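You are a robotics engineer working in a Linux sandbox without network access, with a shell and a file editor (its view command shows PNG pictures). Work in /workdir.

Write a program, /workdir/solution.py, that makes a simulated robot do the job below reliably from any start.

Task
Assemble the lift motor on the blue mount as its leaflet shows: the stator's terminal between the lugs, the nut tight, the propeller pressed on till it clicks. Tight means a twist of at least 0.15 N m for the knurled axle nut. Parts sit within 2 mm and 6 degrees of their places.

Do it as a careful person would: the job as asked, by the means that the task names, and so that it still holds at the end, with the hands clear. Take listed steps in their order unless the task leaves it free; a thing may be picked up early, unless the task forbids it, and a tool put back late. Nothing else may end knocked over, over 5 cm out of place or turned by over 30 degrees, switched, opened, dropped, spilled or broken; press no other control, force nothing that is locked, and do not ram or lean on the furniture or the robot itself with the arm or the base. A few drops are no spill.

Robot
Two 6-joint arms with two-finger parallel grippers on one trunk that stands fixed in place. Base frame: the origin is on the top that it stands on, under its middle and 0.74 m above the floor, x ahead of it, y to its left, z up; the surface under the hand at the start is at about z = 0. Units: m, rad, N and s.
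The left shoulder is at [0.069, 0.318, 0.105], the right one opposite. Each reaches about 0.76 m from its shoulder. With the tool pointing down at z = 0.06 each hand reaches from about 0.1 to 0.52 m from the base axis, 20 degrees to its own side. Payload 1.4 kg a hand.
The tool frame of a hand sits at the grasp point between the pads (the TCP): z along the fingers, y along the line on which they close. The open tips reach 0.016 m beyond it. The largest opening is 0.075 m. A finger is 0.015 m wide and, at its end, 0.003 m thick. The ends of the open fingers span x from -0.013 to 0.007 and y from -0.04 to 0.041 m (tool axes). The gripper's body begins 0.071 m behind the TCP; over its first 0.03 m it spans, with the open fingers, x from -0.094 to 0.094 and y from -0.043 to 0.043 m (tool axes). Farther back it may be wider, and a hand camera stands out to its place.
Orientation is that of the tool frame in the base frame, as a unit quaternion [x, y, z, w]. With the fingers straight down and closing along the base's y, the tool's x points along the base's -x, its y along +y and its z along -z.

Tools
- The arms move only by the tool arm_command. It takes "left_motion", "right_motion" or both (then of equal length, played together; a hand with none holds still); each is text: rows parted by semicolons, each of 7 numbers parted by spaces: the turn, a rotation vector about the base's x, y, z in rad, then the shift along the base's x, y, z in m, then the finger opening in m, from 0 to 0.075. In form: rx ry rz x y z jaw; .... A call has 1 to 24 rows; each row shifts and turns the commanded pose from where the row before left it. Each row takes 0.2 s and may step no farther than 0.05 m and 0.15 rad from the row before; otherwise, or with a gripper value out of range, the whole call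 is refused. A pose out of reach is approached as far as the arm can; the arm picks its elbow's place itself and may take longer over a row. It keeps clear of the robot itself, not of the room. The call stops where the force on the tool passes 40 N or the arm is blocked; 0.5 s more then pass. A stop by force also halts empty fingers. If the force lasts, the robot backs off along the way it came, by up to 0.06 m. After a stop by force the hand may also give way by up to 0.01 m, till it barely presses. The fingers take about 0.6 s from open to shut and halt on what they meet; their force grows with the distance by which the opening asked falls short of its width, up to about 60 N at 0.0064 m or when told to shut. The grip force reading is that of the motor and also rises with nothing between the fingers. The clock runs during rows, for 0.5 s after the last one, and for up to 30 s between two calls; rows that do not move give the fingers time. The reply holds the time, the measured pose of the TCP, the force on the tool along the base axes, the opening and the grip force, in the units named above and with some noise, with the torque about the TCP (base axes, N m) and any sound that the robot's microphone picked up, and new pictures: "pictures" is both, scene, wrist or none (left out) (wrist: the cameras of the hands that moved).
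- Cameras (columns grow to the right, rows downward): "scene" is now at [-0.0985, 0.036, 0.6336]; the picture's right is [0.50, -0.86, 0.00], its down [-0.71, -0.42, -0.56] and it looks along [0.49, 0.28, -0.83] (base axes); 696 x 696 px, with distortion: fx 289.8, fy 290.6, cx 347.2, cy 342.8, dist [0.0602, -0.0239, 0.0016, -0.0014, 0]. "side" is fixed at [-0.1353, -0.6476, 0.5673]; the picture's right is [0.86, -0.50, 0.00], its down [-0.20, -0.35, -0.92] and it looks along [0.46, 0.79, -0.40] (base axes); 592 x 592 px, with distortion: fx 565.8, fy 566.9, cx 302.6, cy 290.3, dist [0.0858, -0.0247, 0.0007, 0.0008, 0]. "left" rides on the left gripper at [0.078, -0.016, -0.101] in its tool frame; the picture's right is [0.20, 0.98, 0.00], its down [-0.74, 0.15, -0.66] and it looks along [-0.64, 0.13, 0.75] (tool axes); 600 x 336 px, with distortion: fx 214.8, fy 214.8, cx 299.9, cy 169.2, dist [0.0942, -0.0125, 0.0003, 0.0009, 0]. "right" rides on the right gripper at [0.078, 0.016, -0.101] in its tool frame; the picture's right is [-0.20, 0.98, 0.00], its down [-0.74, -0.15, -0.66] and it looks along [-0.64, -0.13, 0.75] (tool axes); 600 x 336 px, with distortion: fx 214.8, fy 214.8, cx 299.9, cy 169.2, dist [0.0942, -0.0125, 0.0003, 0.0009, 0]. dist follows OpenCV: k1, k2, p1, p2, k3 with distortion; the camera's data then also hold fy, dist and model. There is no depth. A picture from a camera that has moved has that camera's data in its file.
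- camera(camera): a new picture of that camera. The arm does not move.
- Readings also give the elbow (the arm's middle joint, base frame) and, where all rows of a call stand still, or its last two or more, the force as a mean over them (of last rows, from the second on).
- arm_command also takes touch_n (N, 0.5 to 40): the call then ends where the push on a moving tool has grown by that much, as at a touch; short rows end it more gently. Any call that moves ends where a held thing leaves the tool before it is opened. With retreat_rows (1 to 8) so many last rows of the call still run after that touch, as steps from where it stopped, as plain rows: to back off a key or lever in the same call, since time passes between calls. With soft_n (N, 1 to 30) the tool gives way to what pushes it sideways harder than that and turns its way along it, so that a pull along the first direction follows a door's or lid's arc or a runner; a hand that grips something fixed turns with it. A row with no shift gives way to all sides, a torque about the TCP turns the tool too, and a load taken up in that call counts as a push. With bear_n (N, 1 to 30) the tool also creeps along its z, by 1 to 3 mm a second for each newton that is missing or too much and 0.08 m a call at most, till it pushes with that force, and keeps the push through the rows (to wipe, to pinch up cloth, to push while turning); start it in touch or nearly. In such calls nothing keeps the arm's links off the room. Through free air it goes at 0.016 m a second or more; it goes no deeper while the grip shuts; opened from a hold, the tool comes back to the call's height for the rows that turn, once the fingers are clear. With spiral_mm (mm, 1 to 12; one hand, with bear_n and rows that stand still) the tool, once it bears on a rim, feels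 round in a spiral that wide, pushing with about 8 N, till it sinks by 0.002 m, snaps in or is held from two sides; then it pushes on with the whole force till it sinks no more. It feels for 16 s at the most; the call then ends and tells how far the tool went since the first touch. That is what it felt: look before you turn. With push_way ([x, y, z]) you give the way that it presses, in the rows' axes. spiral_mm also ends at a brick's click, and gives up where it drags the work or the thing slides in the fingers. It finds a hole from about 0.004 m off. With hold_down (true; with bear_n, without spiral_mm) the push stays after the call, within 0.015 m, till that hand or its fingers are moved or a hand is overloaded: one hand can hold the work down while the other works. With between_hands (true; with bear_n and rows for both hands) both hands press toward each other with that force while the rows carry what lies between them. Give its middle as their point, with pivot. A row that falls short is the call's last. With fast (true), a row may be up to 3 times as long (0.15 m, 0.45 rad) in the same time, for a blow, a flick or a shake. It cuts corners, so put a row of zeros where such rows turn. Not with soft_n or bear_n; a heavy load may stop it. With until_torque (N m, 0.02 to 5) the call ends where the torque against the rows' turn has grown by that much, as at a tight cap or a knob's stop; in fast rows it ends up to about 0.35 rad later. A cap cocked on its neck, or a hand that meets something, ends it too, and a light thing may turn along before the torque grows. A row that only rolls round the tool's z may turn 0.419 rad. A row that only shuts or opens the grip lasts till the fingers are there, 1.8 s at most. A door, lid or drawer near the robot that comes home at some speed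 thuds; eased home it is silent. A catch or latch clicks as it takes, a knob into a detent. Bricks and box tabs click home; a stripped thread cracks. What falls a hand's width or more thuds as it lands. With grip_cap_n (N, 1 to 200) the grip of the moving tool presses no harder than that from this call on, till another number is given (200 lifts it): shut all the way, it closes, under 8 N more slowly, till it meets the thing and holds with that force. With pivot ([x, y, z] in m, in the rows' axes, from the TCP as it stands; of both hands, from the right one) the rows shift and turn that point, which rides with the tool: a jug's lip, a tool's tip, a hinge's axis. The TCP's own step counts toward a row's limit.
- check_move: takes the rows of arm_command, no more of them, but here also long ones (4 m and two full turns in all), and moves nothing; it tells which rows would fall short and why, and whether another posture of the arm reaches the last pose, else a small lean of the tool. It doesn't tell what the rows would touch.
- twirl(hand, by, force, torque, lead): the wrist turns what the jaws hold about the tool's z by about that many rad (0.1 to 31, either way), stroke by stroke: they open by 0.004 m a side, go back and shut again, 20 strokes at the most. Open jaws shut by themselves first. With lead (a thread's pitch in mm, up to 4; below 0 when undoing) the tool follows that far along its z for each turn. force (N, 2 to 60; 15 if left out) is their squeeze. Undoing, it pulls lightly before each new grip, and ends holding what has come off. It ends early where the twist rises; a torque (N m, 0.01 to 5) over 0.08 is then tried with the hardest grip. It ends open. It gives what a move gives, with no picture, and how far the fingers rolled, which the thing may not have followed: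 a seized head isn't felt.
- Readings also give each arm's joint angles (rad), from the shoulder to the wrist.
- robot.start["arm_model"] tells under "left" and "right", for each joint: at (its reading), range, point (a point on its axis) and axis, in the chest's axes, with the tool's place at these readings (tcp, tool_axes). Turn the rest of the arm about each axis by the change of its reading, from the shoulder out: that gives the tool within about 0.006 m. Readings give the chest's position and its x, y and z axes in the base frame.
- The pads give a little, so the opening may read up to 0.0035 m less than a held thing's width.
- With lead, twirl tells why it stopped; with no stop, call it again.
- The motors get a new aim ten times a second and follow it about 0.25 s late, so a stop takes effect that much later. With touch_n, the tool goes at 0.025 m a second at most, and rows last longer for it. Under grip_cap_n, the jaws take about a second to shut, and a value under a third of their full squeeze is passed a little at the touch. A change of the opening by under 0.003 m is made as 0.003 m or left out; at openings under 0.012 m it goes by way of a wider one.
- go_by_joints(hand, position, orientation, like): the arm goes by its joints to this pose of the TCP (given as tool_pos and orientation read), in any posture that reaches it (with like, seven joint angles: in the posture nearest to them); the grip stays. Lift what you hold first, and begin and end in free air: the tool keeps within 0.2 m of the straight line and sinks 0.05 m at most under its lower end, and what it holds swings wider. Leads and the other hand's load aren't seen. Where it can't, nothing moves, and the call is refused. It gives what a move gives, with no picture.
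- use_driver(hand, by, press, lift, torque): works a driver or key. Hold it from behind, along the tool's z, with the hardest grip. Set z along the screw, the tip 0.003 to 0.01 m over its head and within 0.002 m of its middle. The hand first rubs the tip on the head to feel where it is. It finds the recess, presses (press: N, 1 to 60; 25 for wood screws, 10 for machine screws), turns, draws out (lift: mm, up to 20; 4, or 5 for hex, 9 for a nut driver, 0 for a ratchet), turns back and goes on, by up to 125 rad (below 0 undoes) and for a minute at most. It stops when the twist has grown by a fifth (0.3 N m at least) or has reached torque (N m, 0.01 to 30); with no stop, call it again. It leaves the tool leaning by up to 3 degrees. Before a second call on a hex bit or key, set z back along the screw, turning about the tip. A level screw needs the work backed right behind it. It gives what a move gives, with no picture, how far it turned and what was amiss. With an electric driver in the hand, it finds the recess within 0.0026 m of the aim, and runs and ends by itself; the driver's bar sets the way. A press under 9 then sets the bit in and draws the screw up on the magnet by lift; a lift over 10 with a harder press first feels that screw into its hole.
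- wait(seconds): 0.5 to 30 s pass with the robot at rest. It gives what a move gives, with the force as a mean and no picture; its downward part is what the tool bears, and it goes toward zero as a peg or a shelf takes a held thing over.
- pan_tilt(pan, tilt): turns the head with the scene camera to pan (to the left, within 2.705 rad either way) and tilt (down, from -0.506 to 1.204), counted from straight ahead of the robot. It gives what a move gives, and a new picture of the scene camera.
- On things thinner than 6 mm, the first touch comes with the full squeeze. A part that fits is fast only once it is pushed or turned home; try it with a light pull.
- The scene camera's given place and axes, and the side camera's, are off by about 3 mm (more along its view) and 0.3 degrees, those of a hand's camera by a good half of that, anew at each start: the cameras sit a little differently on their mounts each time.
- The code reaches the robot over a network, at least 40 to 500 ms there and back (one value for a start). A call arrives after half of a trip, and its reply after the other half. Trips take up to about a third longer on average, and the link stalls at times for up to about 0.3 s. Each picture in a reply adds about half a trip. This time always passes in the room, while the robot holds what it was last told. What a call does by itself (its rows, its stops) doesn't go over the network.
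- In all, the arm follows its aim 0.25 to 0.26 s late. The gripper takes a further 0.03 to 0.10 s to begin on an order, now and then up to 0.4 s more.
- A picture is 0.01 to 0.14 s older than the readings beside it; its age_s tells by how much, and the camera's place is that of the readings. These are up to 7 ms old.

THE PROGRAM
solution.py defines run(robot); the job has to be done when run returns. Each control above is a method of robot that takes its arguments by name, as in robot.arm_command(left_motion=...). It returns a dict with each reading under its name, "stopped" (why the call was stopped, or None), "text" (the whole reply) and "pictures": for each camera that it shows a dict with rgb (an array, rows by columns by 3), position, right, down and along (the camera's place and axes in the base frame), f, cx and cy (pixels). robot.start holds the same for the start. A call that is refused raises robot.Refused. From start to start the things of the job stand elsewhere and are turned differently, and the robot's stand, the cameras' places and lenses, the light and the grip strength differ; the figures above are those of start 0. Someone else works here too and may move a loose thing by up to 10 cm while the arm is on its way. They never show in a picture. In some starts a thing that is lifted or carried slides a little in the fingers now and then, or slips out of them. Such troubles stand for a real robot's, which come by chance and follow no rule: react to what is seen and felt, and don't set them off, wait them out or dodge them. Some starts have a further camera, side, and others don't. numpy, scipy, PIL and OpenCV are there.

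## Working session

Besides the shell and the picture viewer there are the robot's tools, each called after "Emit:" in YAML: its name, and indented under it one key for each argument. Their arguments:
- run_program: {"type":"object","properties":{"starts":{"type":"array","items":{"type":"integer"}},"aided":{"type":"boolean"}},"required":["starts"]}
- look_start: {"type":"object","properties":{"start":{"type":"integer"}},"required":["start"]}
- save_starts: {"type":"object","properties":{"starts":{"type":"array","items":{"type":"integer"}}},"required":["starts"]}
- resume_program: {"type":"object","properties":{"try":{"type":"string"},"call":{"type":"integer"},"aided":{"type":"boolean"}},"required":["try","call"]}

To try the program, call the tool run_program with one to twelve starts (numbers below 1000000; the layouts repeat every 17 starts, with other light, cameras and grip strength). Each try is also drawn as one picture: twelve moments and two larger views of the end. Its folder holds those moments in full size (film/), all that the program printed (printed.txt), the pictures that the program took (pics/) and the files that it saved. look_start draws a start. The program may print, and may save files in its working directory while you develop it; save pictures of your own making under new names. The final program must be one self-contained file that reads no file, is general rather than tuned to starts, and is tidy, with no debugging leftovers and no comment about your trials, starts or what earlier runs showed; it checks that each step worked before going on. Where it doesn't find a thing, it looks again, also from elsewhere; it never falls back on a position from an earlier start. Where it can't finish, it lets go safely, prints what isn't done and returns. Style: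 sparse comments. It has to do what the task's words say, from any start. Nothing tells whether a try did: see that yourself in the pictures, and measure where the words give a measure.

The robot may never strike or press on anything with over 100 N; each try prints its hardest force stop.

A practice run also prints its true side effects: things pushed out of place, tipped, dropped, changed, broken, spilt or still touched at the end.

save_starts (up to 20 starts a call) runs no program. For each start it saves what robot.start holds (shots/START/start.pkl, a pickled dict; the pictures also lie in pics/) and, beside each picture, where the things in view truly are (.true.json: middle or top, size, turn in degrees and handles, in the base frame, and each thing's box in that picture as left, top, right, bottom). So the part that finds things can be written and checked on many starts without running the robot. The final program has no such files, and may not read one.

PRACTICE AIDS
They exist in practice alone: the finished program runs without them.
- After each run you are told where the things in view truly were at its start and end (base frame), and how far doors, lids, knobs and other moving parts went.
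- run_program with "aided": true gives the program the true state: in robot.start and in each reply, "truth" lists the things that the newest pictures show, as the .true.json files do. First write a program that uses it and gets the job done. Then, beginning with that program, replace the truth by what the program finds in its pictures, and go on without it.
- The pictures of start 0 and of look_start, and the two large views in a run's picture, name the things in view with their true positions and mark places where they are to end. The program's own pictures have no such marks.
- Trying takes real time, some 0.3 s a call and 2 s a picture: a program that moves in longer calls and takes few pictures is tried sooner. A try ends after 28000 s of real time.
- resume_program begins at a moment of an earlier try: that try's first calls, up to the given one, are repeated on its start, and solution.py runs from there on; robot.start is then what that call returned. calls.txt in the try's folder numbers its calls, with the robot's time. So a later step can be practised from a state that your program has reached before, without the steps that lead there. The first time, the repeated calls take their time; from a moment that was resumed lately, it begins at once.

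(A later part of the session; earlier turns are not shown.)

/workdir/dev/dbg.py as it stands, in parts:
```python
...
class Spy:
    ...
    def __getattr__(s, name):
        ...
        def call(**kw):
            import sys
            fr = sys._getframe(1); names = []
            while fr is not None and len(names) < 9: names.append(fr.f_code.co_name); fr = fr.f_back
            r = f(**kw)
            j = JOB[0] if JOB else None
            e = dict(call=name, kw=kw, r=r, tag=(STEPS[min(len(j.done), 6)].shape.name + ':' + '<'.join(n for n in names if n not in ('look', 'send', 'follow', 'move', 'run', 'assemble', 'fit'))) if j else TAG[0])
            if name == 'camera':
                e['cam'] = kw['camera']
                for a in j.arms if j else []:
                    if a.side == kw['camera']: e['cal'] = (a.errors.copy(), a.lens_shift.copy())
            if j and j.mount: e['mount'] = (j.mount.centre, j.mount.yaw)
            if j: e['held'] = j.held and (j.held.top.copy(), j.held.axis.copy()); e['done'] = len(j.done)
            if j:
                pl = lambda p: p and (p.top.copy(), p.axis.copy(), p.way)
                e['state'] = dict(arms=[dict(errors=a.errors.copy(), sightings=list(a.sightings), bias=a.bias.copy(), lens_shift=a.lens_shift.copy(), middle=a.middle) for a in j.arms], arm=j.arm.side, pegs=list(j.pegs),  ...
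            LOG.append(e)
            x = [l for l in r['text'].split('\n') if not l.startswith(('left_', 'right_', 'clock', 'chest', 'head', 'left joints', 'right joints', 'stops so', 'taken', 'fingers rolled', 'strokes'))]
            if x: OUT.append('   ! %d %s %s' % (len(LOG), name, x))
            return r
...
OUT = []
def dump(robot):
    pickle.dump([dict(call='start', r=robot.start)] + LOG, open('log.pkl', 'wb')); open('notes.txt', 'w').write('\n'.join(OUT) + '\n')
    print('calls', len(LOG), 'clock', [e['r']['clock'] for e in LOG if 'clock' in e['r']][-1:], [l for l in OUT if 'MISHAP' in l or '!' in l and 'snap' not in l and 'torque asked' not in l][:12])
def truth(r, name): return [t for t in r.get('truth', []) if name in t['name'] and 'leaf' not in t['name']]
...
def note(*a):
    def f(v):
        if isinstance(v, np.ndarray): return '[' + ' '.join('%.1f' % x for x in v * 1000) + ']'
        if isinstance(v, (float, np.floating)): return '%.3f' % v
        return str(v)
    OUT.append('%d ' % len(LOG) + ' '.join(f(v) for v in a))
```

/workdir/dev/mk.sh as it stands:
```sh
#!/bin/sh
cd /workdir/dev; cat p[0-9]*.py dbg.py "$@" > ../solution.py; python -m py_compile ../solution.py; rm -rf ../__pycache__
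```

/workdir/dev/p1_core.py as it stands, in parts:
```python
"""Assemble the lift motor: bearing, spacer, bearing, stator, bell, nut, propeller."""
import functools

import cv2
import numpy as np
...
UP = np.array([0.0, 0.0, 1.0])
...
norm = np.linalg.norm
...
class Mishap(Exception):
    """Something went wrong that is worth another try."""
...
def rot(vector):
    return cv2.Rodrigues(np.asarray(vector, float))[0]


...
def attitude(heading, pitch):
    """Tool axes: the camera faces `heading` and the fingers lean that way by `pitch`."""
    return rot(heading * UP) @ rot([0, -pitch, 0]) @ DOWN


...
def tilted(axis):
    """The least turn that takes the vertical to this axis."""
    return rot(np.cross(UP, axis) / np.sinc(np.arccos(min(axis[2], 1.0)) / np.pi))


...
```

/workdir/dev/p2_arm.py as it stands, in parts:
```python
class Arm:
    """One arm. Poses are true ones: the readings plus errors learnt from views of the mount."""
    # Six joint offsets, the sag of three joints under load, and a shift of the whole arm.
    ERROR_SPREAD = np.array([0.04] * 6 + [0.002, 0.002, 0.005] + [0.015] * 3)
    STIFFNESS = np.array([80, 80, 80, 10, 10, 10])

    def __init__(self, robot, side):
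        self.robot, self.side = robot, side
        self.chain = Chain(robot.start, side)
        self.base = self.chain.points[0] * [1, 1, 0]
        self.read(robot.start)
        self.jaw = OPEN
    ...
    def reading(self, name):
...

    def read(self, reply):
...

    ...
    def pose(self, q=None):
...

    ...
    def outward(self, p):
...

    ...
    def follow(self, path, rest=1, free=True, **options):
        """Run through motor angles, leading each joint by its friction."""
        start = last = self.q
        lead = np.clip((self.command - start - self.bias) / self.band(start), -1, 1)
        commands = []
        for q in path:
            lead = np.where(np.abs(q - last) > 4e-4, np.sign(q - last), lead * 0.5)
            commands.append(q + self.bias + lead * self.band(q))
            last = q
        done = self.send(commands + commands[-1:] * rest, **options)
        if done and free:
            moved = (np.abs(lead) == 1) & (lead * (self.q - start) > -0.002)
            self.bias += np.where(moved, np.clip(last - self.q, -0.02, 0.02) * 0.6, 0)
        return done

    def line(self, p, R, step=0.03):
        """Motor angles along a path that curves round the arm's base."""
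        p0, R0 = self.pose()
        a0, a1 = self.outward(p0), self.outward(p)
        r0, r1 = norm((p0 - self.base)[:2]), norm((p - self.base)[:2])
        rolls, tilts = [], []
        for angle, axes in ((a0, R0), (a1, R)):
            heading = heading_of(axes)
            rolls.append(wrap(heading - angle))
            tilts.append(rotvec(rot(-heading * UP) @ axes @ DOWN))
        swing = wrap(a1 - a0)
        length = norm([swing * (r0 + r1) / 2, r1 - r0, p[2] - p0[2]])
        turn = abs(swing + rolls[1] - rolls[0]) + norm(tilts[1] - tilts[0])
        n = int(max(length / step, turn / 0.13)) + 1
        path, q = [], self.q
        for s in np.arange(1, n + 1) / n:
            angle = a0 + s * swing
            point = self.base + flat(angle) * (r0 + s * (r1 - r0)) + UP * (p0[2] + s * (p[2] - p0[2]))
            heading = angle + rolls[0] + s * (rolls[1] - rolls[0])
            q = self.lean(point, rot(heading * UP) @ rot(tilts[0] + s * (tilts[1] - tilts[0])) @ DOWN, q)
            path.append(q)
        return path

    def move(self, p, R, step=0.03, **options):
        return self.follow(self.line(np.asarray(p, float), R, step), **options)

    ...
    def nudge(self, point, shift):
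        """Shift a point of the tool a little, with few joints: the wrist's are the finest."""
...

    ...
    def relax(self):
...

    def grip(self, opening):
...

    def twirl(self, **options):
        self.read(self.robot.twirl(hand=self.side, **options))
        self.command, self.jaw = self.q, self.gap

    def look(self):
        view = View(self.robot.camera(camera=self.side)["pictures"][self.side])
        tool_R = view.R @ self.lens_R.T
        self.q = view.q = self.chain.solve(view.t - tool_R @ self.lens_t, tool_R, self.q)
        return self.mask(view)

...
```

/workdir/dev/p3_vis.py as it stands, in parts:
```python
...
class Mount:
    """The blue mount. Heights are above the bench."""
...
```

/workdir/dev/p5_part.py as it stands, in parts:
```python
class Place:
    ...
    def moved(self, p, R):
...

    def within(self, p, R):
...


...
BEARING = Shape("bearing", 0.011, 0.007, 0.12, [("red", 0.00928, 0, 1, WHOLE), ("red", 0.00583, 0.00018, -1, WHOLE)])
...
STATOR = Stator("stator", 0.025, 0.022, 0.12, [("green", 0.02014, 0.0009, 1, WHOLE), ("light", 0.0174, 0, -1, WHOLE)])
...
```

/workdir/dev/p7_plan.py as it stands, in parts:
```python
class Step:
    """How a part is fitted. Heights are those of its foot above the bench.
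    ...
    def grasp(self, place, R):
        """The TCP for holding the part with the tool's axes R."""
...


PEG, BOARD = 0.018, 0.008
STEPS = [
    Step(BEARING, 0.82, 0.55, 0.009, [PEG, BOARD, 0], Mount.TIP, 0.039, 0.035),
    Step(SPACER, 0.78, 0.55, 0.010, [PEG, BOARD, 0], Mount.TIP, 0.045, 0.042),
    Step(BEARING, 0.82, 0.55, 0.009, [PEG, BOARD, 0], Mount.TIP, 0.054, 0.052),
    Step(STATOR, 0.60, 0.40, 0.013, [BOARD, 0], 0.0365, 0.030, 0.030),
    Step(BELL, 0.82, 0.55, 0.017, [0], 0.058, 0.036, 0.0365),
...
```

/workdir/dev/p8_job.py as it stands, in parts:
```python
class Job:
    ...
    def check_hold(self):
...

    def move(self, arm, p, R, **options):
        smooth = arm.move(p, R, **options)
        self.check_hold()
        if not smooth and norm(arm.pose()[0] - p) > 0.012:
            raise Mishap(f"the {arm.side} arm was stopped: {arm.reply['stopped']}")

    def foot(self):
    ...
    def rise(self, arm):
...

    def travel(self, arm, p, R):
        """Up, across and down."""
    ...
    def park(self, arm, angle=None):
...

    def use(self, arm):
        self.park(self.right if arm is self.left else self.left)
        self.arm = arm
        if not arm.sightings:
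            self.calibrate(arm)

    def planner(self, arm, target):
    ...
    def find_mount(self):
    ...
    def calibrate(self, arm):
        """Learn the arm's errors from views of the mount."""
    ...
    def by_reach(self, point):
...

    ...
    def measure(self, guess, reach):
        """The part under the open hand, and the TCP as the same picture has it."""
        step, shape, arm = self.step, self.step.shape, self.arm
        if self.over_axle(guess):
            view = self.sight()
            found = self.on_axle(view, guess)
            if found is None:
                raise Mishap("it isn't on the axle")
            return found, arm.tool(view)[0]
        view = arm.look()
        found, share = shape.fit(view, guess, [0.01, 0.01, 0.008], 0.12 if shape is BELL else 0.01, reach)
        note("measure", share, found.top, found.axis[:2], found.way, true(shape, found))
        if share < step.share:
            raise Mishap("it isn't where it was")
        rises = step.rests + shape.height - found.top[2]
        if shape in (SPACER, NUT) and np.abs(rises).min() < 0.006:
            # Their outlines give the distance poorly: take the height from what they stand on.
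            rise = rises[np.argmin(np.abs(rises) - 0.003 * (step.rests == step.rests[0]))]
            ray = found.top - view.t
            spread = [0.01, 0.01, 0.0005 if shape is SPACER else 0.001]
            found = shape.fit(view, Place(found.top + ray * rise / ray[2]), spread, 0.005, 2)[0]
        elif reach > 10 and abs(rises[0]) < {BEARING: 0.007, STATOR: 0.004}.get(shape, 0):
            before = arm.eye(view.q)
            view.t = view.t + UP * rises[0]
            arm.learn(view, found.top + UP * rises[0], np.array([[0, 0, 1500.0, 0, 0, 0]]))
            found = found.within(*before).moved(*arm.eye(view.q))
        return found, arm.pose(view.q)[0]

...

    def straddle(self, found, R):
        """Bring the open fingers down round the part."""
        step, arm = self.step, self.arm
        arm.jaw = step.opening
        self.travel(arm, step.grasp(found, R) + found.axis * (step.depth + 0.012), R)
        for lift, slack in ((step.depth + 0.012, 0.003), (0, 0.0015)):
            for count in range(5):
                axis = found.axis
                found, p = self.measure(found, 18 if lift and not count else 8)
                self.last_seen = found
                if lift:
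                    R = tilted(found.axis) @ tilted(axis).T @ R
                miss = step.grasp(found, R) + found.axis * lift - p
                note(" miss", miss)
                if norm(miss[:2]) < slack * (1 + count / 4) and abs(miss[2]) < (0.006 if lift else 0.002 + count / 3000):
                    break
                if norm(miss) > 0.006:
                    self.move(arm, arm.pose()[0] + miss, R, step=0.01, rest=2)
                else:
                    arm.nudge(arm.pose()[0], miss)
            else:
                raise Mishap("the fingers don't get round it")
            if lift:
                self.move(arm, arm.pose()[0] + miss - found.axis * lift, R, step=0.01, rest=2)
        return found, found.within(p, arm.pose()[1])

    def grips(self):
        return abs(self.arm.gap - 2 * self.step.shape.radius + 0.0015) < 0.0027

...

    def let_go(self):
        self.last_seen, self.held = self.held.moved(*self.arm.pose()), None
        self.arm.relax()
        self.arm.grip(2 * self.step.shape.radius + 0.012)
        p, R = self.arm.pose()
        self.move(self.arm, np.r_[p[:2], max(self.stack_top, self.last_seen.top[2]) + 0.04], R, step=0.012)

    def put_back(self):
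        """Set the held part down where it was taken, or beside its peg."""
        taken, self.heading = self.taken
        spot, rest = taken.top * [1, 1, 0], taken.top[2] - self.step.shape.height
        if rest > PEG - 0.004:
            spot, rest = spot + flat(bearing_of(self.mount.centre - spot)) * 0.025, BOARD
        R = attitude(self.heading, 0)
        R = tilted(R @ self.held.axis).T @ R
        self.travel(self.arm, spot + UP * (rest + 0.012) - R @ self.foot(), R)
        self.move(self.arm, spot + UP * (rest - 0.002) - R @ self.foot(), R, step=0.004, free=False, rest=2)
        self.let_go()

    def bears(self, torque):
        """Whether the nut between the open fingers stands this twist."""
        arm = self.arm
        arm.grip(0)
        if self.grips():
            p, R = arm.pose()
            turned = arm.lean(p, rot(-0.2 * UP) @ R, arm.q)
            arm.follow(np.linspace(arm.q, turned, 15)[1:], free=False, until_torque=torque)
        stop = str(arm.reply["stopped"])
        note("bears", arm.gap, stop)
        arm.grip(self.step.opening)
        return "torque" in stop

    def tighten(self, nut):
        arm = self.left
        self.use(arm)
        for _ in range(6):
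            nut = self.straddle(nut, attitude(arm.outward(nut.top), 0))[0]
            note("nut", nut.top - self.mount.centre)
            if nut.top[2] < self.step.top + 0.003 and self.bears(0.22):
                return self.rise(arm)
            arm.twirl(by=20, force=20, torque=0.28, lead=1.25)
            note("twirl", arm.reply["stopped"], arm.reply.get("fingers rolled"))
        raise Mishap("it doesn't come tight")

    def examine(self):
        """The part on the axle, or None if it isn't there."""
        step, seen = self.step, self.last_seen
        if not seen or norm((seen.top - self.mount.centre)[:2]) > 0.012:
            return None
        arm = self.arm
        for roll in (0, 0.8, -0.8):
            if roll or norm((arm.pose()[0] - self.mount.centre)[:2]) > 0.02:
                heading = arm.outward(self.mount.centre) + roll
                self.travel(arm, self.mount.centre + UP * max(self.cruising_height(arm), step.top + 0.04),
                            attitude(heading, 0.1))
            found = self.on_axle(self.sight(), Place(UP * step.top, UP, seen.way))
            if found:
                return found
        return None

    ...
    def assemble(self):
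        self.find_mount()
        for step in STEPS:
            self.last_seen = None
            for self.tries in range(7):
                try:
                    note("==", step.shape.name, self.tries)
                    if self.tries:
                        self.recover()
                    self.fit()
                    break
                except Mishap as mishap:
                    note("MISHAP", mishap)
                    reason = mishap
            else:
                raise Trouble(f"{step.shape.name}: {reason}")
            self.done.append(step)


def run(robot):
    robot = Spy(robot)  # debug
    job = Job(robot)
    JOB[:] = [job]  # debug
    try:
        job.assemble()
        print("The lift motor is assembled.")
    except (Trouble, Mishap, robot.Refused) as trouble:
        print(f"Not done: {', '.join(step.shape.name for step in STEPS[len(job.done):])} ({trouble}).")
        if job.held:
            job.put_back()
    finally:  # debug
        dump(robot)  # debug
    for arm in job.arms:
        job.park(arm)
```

```bash
cd /workdir/dev; python - <<'E'
s=open('p2_arm.py').read()
s=s.replace("[0.04] * 6 + [0.002, 0.002, 0.005] + [0.015] * 3","[0.04] * 6 + [0.002, 0.003, 0.008] + [0.004, 0.004, 0.001]")
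a=s.index("    def twirl(self"); b=s.index("    def look(self")
s=s[:a]+s[b:]
s=s.replace("        if done and free:\n","        if done and free and np.abs(last - self.q).max() < 0.05:\n")
s=s.replace("def line(self, p, R, step=0.03):","def line(self, p, R, step, twist):").replace("n = int(max(length / step, turn / 0.13)) + 1","n = int(max(length / step, turn / twist)) + 1")
s=s.replace("""    def move(self, p, R, step=0.03, **options):
        return self.follow(self.line(np.asarray(p, float), R, step), **options)""","""    def move(self, p, R, step=0.03, twist=0.13, **options):
        return self.follow(self.line(np.asarray(p, float), R, step, twist), **options)""")
open('p2_arm.py','w').write(s)

s=open('p7_plan.py').read()
s=s.replace("Step(BEARING, 0.82, 0.55, 0.009, [PEG, BOARD, 0], Mount.TIP, 0.039, 0.035)","Step(BEARING, 0.82, 0.55, 0.008, [PEG, BOARD, 0], Mount.TIP, 0.045, 0.035)")
s=s.replace("Step(BEARING, 0.82, 0.55, 0.009,","Step(BEARING, 0.82, 0.55, 0.008,")
s=s.replace("Mount.TIP, 0.045, 0.042)","Mount.TIP, 0.047, 0.042)")
open('p7_plan.py','w').write(s)

s=open('p8_job.py').read()
s=s.replace("""        smooth = arm.move(p, R, **options)
        self.check_hold()
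        if not smooth and norm(arm.pose()[0] - p) > 0.012:
            raise Mishap(f"the {arm.side} arm was stopped: {arm.reply['stopped']}")
""","""        smooth = arm.move(p, R, **options)
        self.check_hold()
        if norm(arm.pose()[0] - p) > (0.03 if smooth else 0.012) and options.get("rest", 1):
            raise Mishap(f"something held up the {arm.side} arm")
""")
s=s.replace("""        self.arm = arm
        if not arm.sightings:
            self.calibrate(arm)
""","""        self.arm = arm
        if not arm.sightings:
            self.calibrate(arm)
""")
a=s.index('    def straddle(self, found, R):'); b=s.index('    def grips(self):')
s=s[:a]+'''    def settle(self, found, R, lift, slack, reach=8):
        """Set the open fingers `lift` above their hold on the part. Returns its place, the TCP and the miss."""
        arm = self.arm
        for count in range(6):
            found, p = self.measure(found, 8 if count else reach)
            self.last_seen = found
            miss = self.step.grasp(found, R) + found.axis * lift - p
            note(" miss", miss)
            if norm(miss[:2]) < slack * (1 + count / 4) and abs(miss[2]) < (0.008 if lift else 0.002 + count / 3000):
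                return found, p, miss
            if norm(miss) > 0.006:
                self.move(arm, arm.pose()[0] + miss, R, step=0.01, rest=2)
            else:
                arm.nudge(arm.pose()[0], miss)
        raise Mishap("the fingers don't get round it")

    def straddle(self, guess, R):
        """Bring the open fingers down round the part. Returns its place, also in tool axes."""
        step, arm = self.step, self.arm
        arm.jaw, lift = step.opening, step.depth + 0.012
        self.travel(arm, step.grasp(guess, R) + guess.axis * lift, R)
        found, _, miss = self.settle(guess, R, lift, 0.003, 18)
        R = tilted(found.axis) @ tilted(guess.axis).T @ R
        self.move(arm, arm.pose()[0] + miss - found.axis * lift, R, step=0.01, rest=2)
        found, p, _ = self.settle(found, R, 0, 0.0015)
        return found, found.within(p, arm.pose()[1])

'''+s[b:]
a=s.index('    def bears(self, torque):'); b=s.index('    def examine(self):')
s=s[:a]+'''    def tighten(self, nut):
        """Screw the nut down stroke by stroke, until it has stood the twist twice in a row."""
        step, arm, swing, stops = self.step, self.left, 1.1, 0
        self.use(arm)
        R = attitude(arm.outward(nut.top) + swing, 0)
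        nut = self.straddle(nut, R)[0]
        for _ in range(32):
            low = nut.top[2] < step.top + 0.003
            arm.grip(0)
            if not self.grips():
                raise Mishap("the fingers didn't close on it")
            p, turned = arm.pose()
            arm.move(p - UP * 0.0005, rot(-2 * swing * UP) @ turned, twist=0.04 if low else 0.13, free=False,
                     until_torque=0.22)
            stops = stops + 1 if low and "torque" in str(arm.reply["stopped"]) else 0
            note("stroke", nut.top - self.mount.centre, arm.q[5], arm.reading("moment")[2], arm.reading("ft_force") / 1000, stops)
            self.release()
            if stops > 1:
                return self.rise(arm)
            self.move(arm, p, R, rest=2)
            nut = self.settle(nut, R, 0, 0.003)[0]
        raise Mishap("it doesn't come tight")

'''+s[b:]
a=s.index('    def let_go(self):'); b=s.index('    def put_back(self):')
s=s[:a]+'''    def release(self):
        arm, opening = self.arm, 2 * self.step.shape.radius + 0.014
        arm.relax()
        arm.grip(opening)
        if arm.gap < opening - 0.005:
            # The fingers press on something round them: ease off, or it would hold the hand.
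            arm.grip(arm.gap - 0.003)

    def let_go(self):
        self.last_seen, self.held = self.held.moved(*self.arm.pose()), None
        self.release()
        p, R = self.arm.pose()
        self.move(self.arm, np.r_[p[:2], max(self.stack_top, self.last_seen.top[2]) + 0.04], R, step=0.012)

'''+s[b:]
s=s.replace("""        elif reach > 10 and abs(rises[0]) < {BEARING: 0.007, STATOR: 0.004}.get(shape, 0):
""","""        elif reach > 10 and shape in (BEARING, STATOR) and abs(rises[0]) < (0.004 if self.done or self.tries else 0.007):
""")
s=s.replace("""        self.find_mount()
        for step in STEPS:
""","""        self.find_mount()
        for arm in self.by_reach(self.mount.centre):
            self.use(arm)
        for step in STEPS:
""")
s=s.replace("""    try:
        job.assemble()
        print("The lift motor is assembled.")
    except (Trouble, Mishap, robot.Refused) as trouble:
        print(f"Not done: {', '.join(step.shape.name for step in STEPS[len(job.done):])} ({trouble}).")
        if job.held:
            job.put_back()
    finally:  # debug
        dump(robot)  # debug
    for arm in job.arms:
        job.park(arm)
""","""    try:
        job.assemble()
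        print("The lift motor is assembled.")
    except (Trouble, Mishap, robot.Refused) as trouble:
        print(f"Not done: {', '.join(step.shape.name for step in STEPS[len(job.done):])} ({trouble}).")
    finally:  # debug
        dump(robot)  # debug
    job.withdraw()
""")
s=s.replace("""

def run(robot):""","""
    def withdraw(self):
        \"\"\"Leave the hands empty and clear of the work.\"\"\"
        with suppress(Mishap, self.robot.Refused):
            if self.held:
                self.put_back()
        for arm in self.arms:
            with suppress(Mishap, self.robot.Refused):
                if self.held and arm is self.arm:
                    self.let_go()
                self.park(arm)


def run(robot):""")
open('p8_job.py','w').write(s)
s=open('p1_core.py').read()
s=s.replace("import functools\n","import functools\nfrom contextlib import suppress\n")
open('p1_core.py','w').write(s)
s=open('dbg.py').read()
s=s.replace("            r = f(**kw)\n","            r = f(**kw)\n            cmd = fr0.f_locals.get('commands') if name == 'arm_command' else None\n").replace("fr = sys._getframe(1);","fr = fr0 = sys._getframe(1);").replace("            if name == 'camera':\n","            if cmd is not None: e['cmd'] = np.array(cmd); e['side'] = fr0.f_locals['self'].side; e['goal'] = fr0.f_back.f_locals.get('last')\n            if name == 'camera':\n")
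s=s.replace("if 'MISHAP' in l or '!' in l and 'snap' not in l and 'torque asked' not in l][:12])","if 'MISHAP' in l or '!' in l and 'snap' not in l and 'torque grew' not in l][:12])").replace("[l for l in OUT if 'MISHAP'","[l[:90] for l in OUT if 'MISHAP'")
open('dbg.py','w').write(s)
E
./mk.sh
```

```text
(no output)
```

Emit:
run_program:
  starts: [1,2]
  aided: true

```text
start 1: the program ran to its end; ended at 733 s after 479 calls; force stops 0; side effects: none; picture: runs/015_start1/film.png
truly, at the start (base frame, m): ball bearing middle [0.235, -0.082, 0.022], turned 69.0 degrees; ball bearing middle [0.292, -0.103, 0.022], turned 69.0 degrees; brass bearing spacer middle [0.216, -0.134, 0.023], turned 69.0 degrees; copper-wound stator middle [0.28, -0.181, 0.019], turned -111.0 degrees; rotor bell middle [0.434, -0.067, 0.014], turned -126.0 degrees; knurled axle nut middle [0.363, -0.202, 0.018], turned -50.0 degrees; spinner propeller middle [0.348, 0.217, 0.02], turned 49.0 degrees; red motor arm middle [0.374, -0.37, 0.039], turned 90.0 degrees; white motor arm middle [0.43, -0.37, 0.039], turned 90.0 degrees; white motor arm middle [0.318, -0.37, 0.039], turned 90.0 degrees; arm board middle [0.397, -0.37, 0.009], turned -90.0 degrees; top plate middle [0.512, -0.37, 0.023], turned 0.0 degrees; red motor arm middle [0.262, -0.37, 0.039], turned 90.0 degrees; motor parts board middle [0.304, -0.156, 0.012], turned -111.0 degrees; lift motor leaflet middle [0.612, 0.005, 0.133], turned -92.0 degrees; quadcopter hub plate middle [0.375, -0.67, 0.024], turned -90.0 degrees
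truly, at the end (base frame, m): ball bearing middle [0.367, 0.05, 0.055], turned 69.0 degrees; ball bearing middle [0.367, 0.05, 0.038], turned 78.0 degrees; brass bearing spacer middle [0.367, 0.05, 0.047], turned 71.0 degrees; copper-wound stator middle [0.359, 0.05, 0.041], turned -90.0 degrees; rotor bell middle [0.368, 0.05, 0.051], turned -132.0 degrees; knurled axle nut middle [0.367, 0.05, 0.069], turned -20.0 degrees; spinner propeller middle [0.368, 0.05, 0.079], turned 87.0 degrees; white motor arm middle [0.318, -0.37, 0.039], turned 90.0 degrees; red motor arm middle [0.262, -0.37, 0.039], turned 90.0 degrees; red motor arm middle [0.374, -0.37, 0.039], turned 90.0 degrees; arm board middle [0.397, -0.37, 0.009], turned -90.0 degrees; white motor arm middle [0.43, -0.37, 0.039], turned 90.0 degrees; top plate middle [0.512, -0.37, 0.023], turned 0.0 degrees; motor parts board middle [0.304, -0.156, 0.012], turned -111.0 degrees; quadcopter hub plate middle [0.375, -0.67, 0.024], turned -90.0 degrees; red signal plug middle [-0.088, 0.311, 0.007], turned 0.0 degrees
The lift motor is assembled.
calls 478 clock [727.5] ["265 MISHAP it doesn't go onto the axle"]

start 2: the program ran to its end; ended at 554 s after 373 calls; force stops 0; side effects: none; picture: runs/015_start2/film.png
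truly, at the start (base frame, m): ball bearing middle [0.206, 0.204, 0.022], turned 62.0 degrees; ball bearing middle [0.259, 0.176, 0.022], turned 62.0 degrees; brass bearing spacer middle [0.181, 0.156, 0.023], turned 62.0 degrees; copper-wound stator middle [0.248, 0.108, 0.019], turned 60.0 degrees; rotor bell middle [0.113, 0.04, 0.014], turned -107.0 degrees; knurled axle nut middle [0.352, 0.089, 0.018], turned -149.0 degrees; spinner propeller middle [0.318, 0.389, 0.02], turned 54.0 degrees; lift motor leaflet middle [0.579, 0.343, 0.133], turned -88.0 degrees; quadcopter hub plate middle [0.325, -0.42, 0.024], turned -90.0 degrees; white motor arm middle [0.38, -0.12, 0.039], turned 90.0 degrees; arm board middle [0.347, -0.12, 0.009], turned -90.0 degrees; top plate middle [0.462, -0.12, 0.023], turned 0.0 degrees; red motor arm middle [0.324, -0.12, 0.039], turned 90.0 degrees; quadcopter leaflet middle [0.596, -0.42, 0.133], turned -90.0 degrees; white motor arm middle [0.268, -0.12, 0.039], turned 90.0 degrees; motor parts board middle [0.265, 0.123, 0.012], turned -118.0 degrees
truly, at the end (base frame, m): ball bearing middle [0.317, 0.3, 0.055], turned 51.0 degrees; ball bearing middle [0.317, 0.3, 0.038], turned 83.0 degrees; brass bearing spacer middle [0.317, 0.3, 0.047], turned 112.0 degrees; copper-wound stator middle [0.309, 0.3, 0.041], turned -90.0 degrees; rotor bell middle [0.316, 0.3, 0.051], turned -29.0 degrees; knurled axle nut middle [0.317, 0.3, 0.069], turned -83.0 degrees; spinner propeller middle [0.316, 0.3, 0.079], turned 89.0 degrees; quadcopter hub plate middle [0.325, -0.42, 0.024], turned -90.0 degrees; quadcopter leaflet middle [0.596, -0.42, 0.133], turned -90.0 degrees; arm board middle [0.347, -0.12, 0.009], turned -90.0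 degrees; red motor arm middle [0.324, -0.12, 0.039], turned 90.0 degrees; white motor arm middle [0.268, -0.12, 0.039], turned 90.0 degrees; white motor arm middle [0.38, -0.12, 0.039], turned 90.0 degrees; red motor arm middle [0.212, -0.12, 0.039], turned 90.0 degrees; flight controller middle [0.412, -0.665, 0.016], turned -90.0 degrees; top plate middle [0.462, -0.12, 0.023], turned 0.0 degrees
The lift motor is assembled.
calls 372 clock [550.4] []
```

```bash
cd /workdir
cat > dev/summ.py <<'E'
import sys,re,glob
for pat in sys.argv[1:]:
  for d in sorted(glob.glob(f'/workdir/runs/{pat}*')):
    try: lines=open(d+'/notes.txt').read().split('\n')
    except FileNotFoundError: continue
    out=[];cur=None
    for l in lines:
        w=l.split()
        if len(w)<2: continue
        if w[1]=='==': cur=dict(name=w[2][:4]+('' if w[3]=='0' else '#'+w[3]),at=int(w[0]),insp=0,miss=0,foot=0,enter=0,stroke=0,plan='',mis='',ax=''); out.append(cur)
        if cur is None: continue
        k={'inspect':'insp'}.get(w[1],w[1])
        if k in ('insp','miss','foot','enter','stroke'): cur[k]+=1
        if k=='plan': cur['plan']+=w[2][0]+w[4][1:4]
        if k=='MISHAP': cur['mis']=' !'+' '.join(w[2:9])
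    print(d.split('/')[-1],' | '.join('%s@%d %s i%d m%d f%d e%d%s%s'%(c['name'],c['at'],c['plan'],c['insp'],c['miss'],c['foot'],c['enter'],' s%d'%c['stroke'] if c['stroke'] else '',c['mis']) for c in out))
E
python dev/summ.py 015; sed -n '/== nut/,$p' runs/015_start1/notes.txt | grep -v ' axle ' | cut -c1-140 | head -210
```

```text
015_start1 bear@19 r.25 i1 m3 f5 e3 | spac@50 r.25 i1 m4 f10 e7 | bear@97 r.25 i1 m4 f9 e3 | stat@139 r.15 i1 m2 f5 e2 | bell@166 r.25 i1 m4 f11 e3 | nut@213 r.25 i1 m4 f11 e16 !it doesn't go onto the axle | nut#1@265  i0 m28 f9 e5 s19 | prop@440 l.15 i1 m3 f8 e2
015_start2 bear@10 l.03 i1 m3 f10 e6 | spac@53 l.03 i1 m2 f6 e2 | bear@83 l.03 i1 m2 f4 e2 | stat@109 l.03 i3 m3 f6 e2 | bell@145 l.03 i1 m2 f4 e2 | nut@171 l.03 i1 m25 f4 e1 s19 | prop@330 l.03 i1 m2 f5 e2
213 == nut 0
218 inspect 0.742 0.471 [354.5 -205.4 24.5] None T(363 -202 z8-27 t0 y-50.0)
218 plan right 1.000 0.250 0.000 0.000
220 measure 0.429 [351.0 -205.7 25.6] [0.7 0.5] None T(363 -202 z8-27 t0 y-50.0)
220  miss [-5.0 1.3 0.3]
222 measure 0.557 [351.1 -206.4 25.4] [1.7 0.6] None T(363 -202 z8-27 t0 y-50.0)
222  miss [0.1 0.7 0.4]
224 measure 0.486 [350.4 -205.9 24.6] [1.2 0.6] None T(363 -202 z8-27 t0 y-50.0)
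224  miss [-1.3 2.5 1.3]
226 measure 0.557 [349.3 -205.7 25.5] [1.9 0.9] None T(363 -202 z8-27 t0 y-50.0)
226  miss [0.5 -0.4 1.0]
227 grip 0.023
228  held 0.377 [-1.9 0.0 6.2] [-243.6 13.2] 0.509 [-1.7 0.4 5.6]
232  held 0.396 [-2.4 0.6 6.2] [-245.4 13.1] 0.547 [-3.3 0.6 7.4]
232  foot 62 [-1.6 1.9 83.4] [11.4 2.9] T(371 57 z76-97 t2 y-20.0)
234  held 0.528 [-2.7 0.8 6.3] [-250.0 11.2] 0.558 [-4.4 0.6 8.5]
234  foot 71 [-3.9 -1.7 75.5] [8.8 6.4] T(369 53 z69-89 t2 y-20.0)
236  held 0.491 [-2.8 0.9 6.4] [-252.3 9.4] 0.519 [-4.1 0.7 8.0]
236  foot 63 [1.5 -0.1 75.8] [-8.8 4.0] T(374 54 z69-90 t3 y-20.0)
238  held 0.509 [-2.8 0.9 6.4] [-254.8 8.3] 0.615 [-3.6 0.7 7.6]
238  foot 64 [0.5 0.7 75.8] [-2.9 2.5] T(373 55 z69-90 t3 y-20.0)
239  enter [0.8 1.1 74.9] [-1.0 -0.8 4.8]
240  enter [0.4 1.4 74.0] [-4.4 -4.4 3.9]
241  enter [0.0 1.7 73.5] [-4.3 -4.6 4.7]
242  enter [0.2 1.9 74.1] [-4.3 -5.2 5.5]
243  held 0.509 [-2.8 0.8 6.5] [-256.7 7.3] 0.547 [-3.4 0.6 7.3]
243  foot 66 [0.6 0.9 75.4] [6.1 8.5] T(373 55 z69-89 t3 y-20.0)
245  held 0.491 [-2.8 0.9 6.5] [-259.3 6.3] 0.558 [-4.1 0.6 8.2]
245  foot 64 [0.3 0.8 75.4] [1.1 -2.2] T(373 55 z69-89 t3 y-20.0)
246  enter [0.5 2.0 73.9] [-3.3 -3.9 2.7]
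247  enter [0.3 1.8 73.4] [-5.3 -4.4 3.4]
248  enter [0.2 1.7 73.5] [-4.1 -4.1 3.1]
249  enter [0.7 2.2 73.6] [-2.1 -2.9 6.5]
250  held 0.491 [-2.9 0.9 6.6] [-261.4 4.6] 0.577 [-3.8 0.6 7.8]
250  foot 66 [0.6 1.2 75.3] [10.2 4.1] T(373 55 z69-89 t3 y-20.0)
252  held 0.547 [-2.9 0.6 6.6] [-263.6 3.6] 0.528 [-3.6 0.5 7.6]
252  foot 66 [-0.1 0.3 75.2] [3.4 -2.1] T(373 55 z69-89 t3 y-20.0)
253  enter [-0.3 1.3 73.9] [1.0 1.0 5.8]
254  enter [-0.1 1.5 73.0] [-3.2 -3.5 4.3]
255  enter [-0.2 2.1 73.1] [-1.5 -2.2 6.2]
256  enter [-0.4 1.7 72.6] [-3.9 -3.7 5.7]
257  held 0.509 [-2.9 0.7 6.7] [-263.6 4.6] 0.519 [-4.0 0.7 8.0]
257  foot 66 [0.1 0.6 75.2] [6.3 -0.4] T(373 55 z69-89 t3 y-20.0)
259  held 0.547 [-2.9 0.8 6.7] [-265.7 4.1] 0.558 [-4.0 0.6 8.1]
259  foot 65 [-0.2 0.6 75.2] [1.1 -4.0] T(373 55 z69-89 t3 y-21.0)
260  enter [-0.3 1.6 73.9] [-2.9 -3.5 2.4]
261  enter [-0.6 1.8 73.9] [-3.4 -4.7 2.6]
262  enter [-0.3 2.0 73.4] [-4.3 -4.6 4.4]
263  enter [-0.3 2.1 73.1] [-4.1 -5.7 5.2]
264  held 0.547 [-3.0 0.8 6.8] [-266.0 4.5] 0.566 [-4.2 0.6 8.2]
264  foot 65 [0.2 1.0 75.1] [7.6 1.3] T(373 55 z69-89 t3 y-21.0)
265 MISHAP it doesn't go onto the axle
265 == nut 1
269  held 0.528 [-3.0 0.7 6.8] [-266.1 3.4] 0.528 [-3.8 0.6 7.8]
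269  foot 65 [-1.9 -1.6 83.4] [11.7 5.9] T(371 53 z77-98 t3 y-20.0)
271  held 0.547 [-3.0 0.7 6.9] [-268.4 2.5] 0.604 [-4.5 0.5 8.7]
271  foot 66 [-0.5 -2.0 75.3] [0.7 7.7] T(372 52 z69-90 t3 y-21.0)
273  held 0.566 [-3.0 0.7 6.9] [-269.7 0.8] 0.558 [-3.9 0.6 8.0]
273  foot 64 [0.4 0.3 75.4] [0.1 -2.1] T(373 55 z69-90 t3 y-20.0)
274  enter [1.4 0.2 73.6] [-1.2 -2.0 2.9]
275  enter [1.6 0.4 73.8] [-2.7 -4.5 1.8]
276  enter [1.7 0.5 73.8] [-4.5 -3.9 3.3]
277  enter [1.4 0.2 73.8] [-4.3 -4.8 4.1]
278  held 0.547 [-3.1 0.8 6.9] [-270.0 0.1] 0.519 [-4.1 0.6 8.1]
278  foot 65 [0.4 1.1 75.0] [11.8 7.4] T(373 55 z69-89 t3 y-20.0)
280  held 0.554 [-8.8 -0.4 14.1] [-266.5 3.3] 0.649 [-9.1 -0.5 14.6]
280  foot 64 [5.5 5.3 69.6] [-5.5 -2.0] T(373 55 z69-89 t3 y-20.0)
282  held 0.554 [-8.8 -0.3 14.1] [-262.4 7.0] 0.684 [-9.1 -0.5 14.4]
282  foot 73 [-0.2 -0.8 75.1] [-3.0 0.5] T(367 49 z74-95 t3 y-20.0)
284  held 0.554 [-8.9 -0.3 14.1] [-258.9 10.7] 0.649 [-9.1 -0.5 14.4]
284  foot 70 [-0.7 -0.2 75.3] [-4.4 -0.8] T(366 49 z74-95 t3 y-20.0)
286  held 0.518 [-8.9 -0.3 14.2] [-255.6 13.7] 0.684 [-9.4 -0.5 14.8]
286  foot 70 [0.4 -0.3 75.3] [-15.9 -4.6] T(367 49 z75-95 t3 y-20.0)
287  enter [0.8 0.4 66.5] [-1.4 -3.0 -0.8]
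288  held 0.625 [-9.2 -0.5 14.2] [-254.2 13.6] 0.679 [-10.2 -0.8 15.6]
288  foot 74 [0.8 0.6 67.1] [-3.5 7.0] T(367 50 z67-86 t0 y-20.0)
295  miss [-0.3 2.7 1.6]
297  miss [-0.9 0.7 3.5]
299  miss [1.7 -1.3 -1.3]
301  miss [-1.3 0.7 -1.1]
303 stroke [0.0 -0.0 86.1] -1.073 0.060 [0.9 -2.6 0.8] 0
307  miss [-1.8 0.6 -4.4]
309  miss [0.3 0.3 0.2]
311 stroke [0.1 -0.0 85.6] -1.065 0.110 [4.3 -3.2 1.7] 0
315  miss [-1.2 1.7 -0.1]
317 stroke [0.0 0.0 85.4] -1.066 0.050 [3.6 -2.5 1.2] 0
321  miss [-2.8 1.2 -0.4]
323  miss [-0.3 -0.2 -0.7]
325 stroke [0.0 -0.0 85.0] -1.065 0.080 [2.6 -3.7 1.3] 0
329  miss [0.3 0.7 -1.6]
331 stroke [0.0 -0.0 84.5] -1.077 0.040 [3.4 -4.0 2.6] 0
335  miss [-0.9 1.5 -0.6]
337 stroke [0.1 -0.1 84.2] -1.072 0.070 [1.8 -2.5 2.0] 0
341  miss [-1.8 -0.0 1.4]
343 stroke [-0.0 0.1 83.8] -1.065 0.060 [2.2 -3.5 1.3] 0
347  miss [-2.2 0.2 1.4]
349 stroke [0.0 -0.0 83.1] -1.066 0.080 [4.2 -5.3 3.3] 0
353  miss [-3.1 -0.9 2.8]
355  miss [1.4 -1.3 0.9]
357 stroke [0.0 -0.0 82.7] -1.054 0.090 [2.7 -2.3 1.8] 0
361  miss [1.6 0.3 3.5]
363  miss [-0.4 0.0 0.0]
365 stroke [0.0 -0.0 82.4] -1.072 0.080 [1.9 -2.5 1.6] 0
369  miss [0.4 1.3 -0.5]
373 stroke [0.0 0.0 81.7] -1.068 0.030 [2.1 -2.5 0.7] 0
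377  miss [1.0 1.5 -1.2]
381 stroke [0.0 0.0 81.3] -1.077 0.030 [3.5 -3.7 2.3] 0
385  miss [1.9 0.5 -1.6]
389 stroke [0.0 0.0 81.0] -1.073 0.030 [5.3 -3.1 2.0] 0
393  miss [1.8 2.0 -2.6]
395  miss [0.7 0.3 1.1]
399 stroke [0.0 0.0 80.6] -1.082 0.040 [2.7 -5.1 1.3] 0
403  miss [2.4 -1.5 -0.6]
407 stroke [0.0 -0.0 80.7] -1.079 0.080 [3.9 -3.8 1.1] 0
411  miss [0.6 1.3 -2.9]
413  miss [0.2 -0.1 -0.6]
   ! 415 arm_command ['stopped in row 13 (left hand): the torque grew by the amount asked; the commanded pose is now the measured one']
415 stroke [0.0 -0.0 79.5] 0.515 -0.050 [1.0 -0.8 1.2] 1
419  miss [-2.5 1.2 0.8]
423 stroke [0.0 0.0 80.1] -1.047 0.050 [3.1 -3.1 1.9] 0
427  miss [-0.9 2.0 -0.8]
   ! 431 arm_command ['stopped in row 9 (left hand): the torque grew by the amount asked; the commanded pose is now the measured one']
431 stroke [0.0 -0.0 79.9] -0.955 0.060 [-0.9 0.2 0.1] 1
435  miss [-0.8 1.0 -1.1]
   ! 437 arm_command ['stopped in row 4 (left hand): the torque grew by the amount asked; the commanded pose is now the measured one']
437 stroke [0.0 -0.0 79.1] 0.881 -0.080 [1.2 -0.3 1.0] 2
440 == propeller 0
443 inspect 0.779 0.786 [350.8 215.0 38.6] [-742.3 670.0 0.1] T(348 217 z0-40 t0 y49.0)
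443 plan left 0.883 0.150 -0.950 0.189
446 measure 0.656 [350.2 212.2 39.8] [-0.7 -0.8] [-787.9 615.8 -0.1] T(348 217 z0-40 t0 y49.0)
446  miss [1.0 -4.0 3.7]
448 measure 0.734 [350.3 211.4 39.3] [-1.5 -1.7] [-789.6 613.6 -0.1] T(348 217 z0-40 t0 y49.0)
448  miss [0.0 -1.0 -1.3]
450 measure 0.622 [350.0 212.1 39.9] [-3.3 -2.5] [-800.2 599.7 -1.2] T(348 217 z0-40 t0 y49.0)
450  miss [-1.0 -0.9 1.6]
451 grip 0.037
452  held 0.556 [-4.4 -0.3 -19.3] [-147.6 -9.5] 0.543 [-4.4 -0.8 -19.6]
456  held 0.556 [-4.4 -0.4 -19.3] [-147.3 -10.7] 0.522 [-4.4 -0.7 -19.2]
456  foot 48 [-2.1 0.7 90.3] [-0.0 -13.1] T(366 51 z87-132 t1 y89.0)
458  held 0.587 [-4.5 -0.4 -19.3] [-146.0 -15.5] 0.565 [-4.0 -0.7 -19.5]
458  foot 36 [-0.1 1.0 94.4] [-16.9 -4.6] T(368 51 z93-134 t0 y89.0)
460  held 0.435 [-4.6 -0.5 -19.2] [-145.1 -15.1] 0.457 [-4.2 -0.3 -19.3]
460  foot 50 [-0.4 -0.9 80.3] [3.8 -6.4] T(367 49 z76-122 t1 y87.0)
462  held 0.435 [-4.5 -0.6 -19.2] [-144.7 -14.7] 0.478 [-4.4 -0.3 -18.9]
462  foot 66 [-4.2 3.1 83.2] [12.2 -19.1] T(364 53 z77-126 t2 y87.0)
464  held 0.556 [-4.4 -0.5 -19.3] [-144.6 -15.1] 0.556 [-4.0 -0.6 -19.5]
464  foot 41 [2.8 -0.8 83.5] [-19.0 -3.7] T(370 50 z83-124 t1 y88.0)
466  held 0.478 [-4.5 -0.5 -19.2] [-143.3 -15.0] 0.409 [-4.5 -0.3 -18.7]
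466  foot 52 [-2.3 0.6 84.8] [-0.2 -5.0] T(366 51 z81-127 t1 y87.0)
468  held 0.457 [-4.5 -0.5 -19.2] [-143.1 -15.6] 0.457 [-4.7 -0.8 -18.7]
468  foot 46 [-0.1 -0.2 84.6] [-10.4 -5.9] T(368 50 z82-126 t1 y87.0)
469  enter [0.3 -0.9 76.6] [-2.4 0.7 -0.7]
470  enter [-0.3 -1.0 71.5] [-2.9 1.3 -1.5]
471  held 0.370 [-4.7 -0.5 -19.2] [-141.8 -16.6] 0.391 [-4.8 -0.3 -18.5]
471  foot 59 [0.8 -0.6 72.6] [13.0 -22.9] T(369 50 z66-116 t2 y88.0)
472  lower [0.7 -1.3 64.5] [3.9 -3.9 0.6]
473  lower [-0.3 -0.7 60.3] [0.4 -0.5 5.9]
   ! 474 arm_command ['heard: snap']
474  press [0.0 -0.4 59.2] [-0.9 0.4 17.6] snap
```

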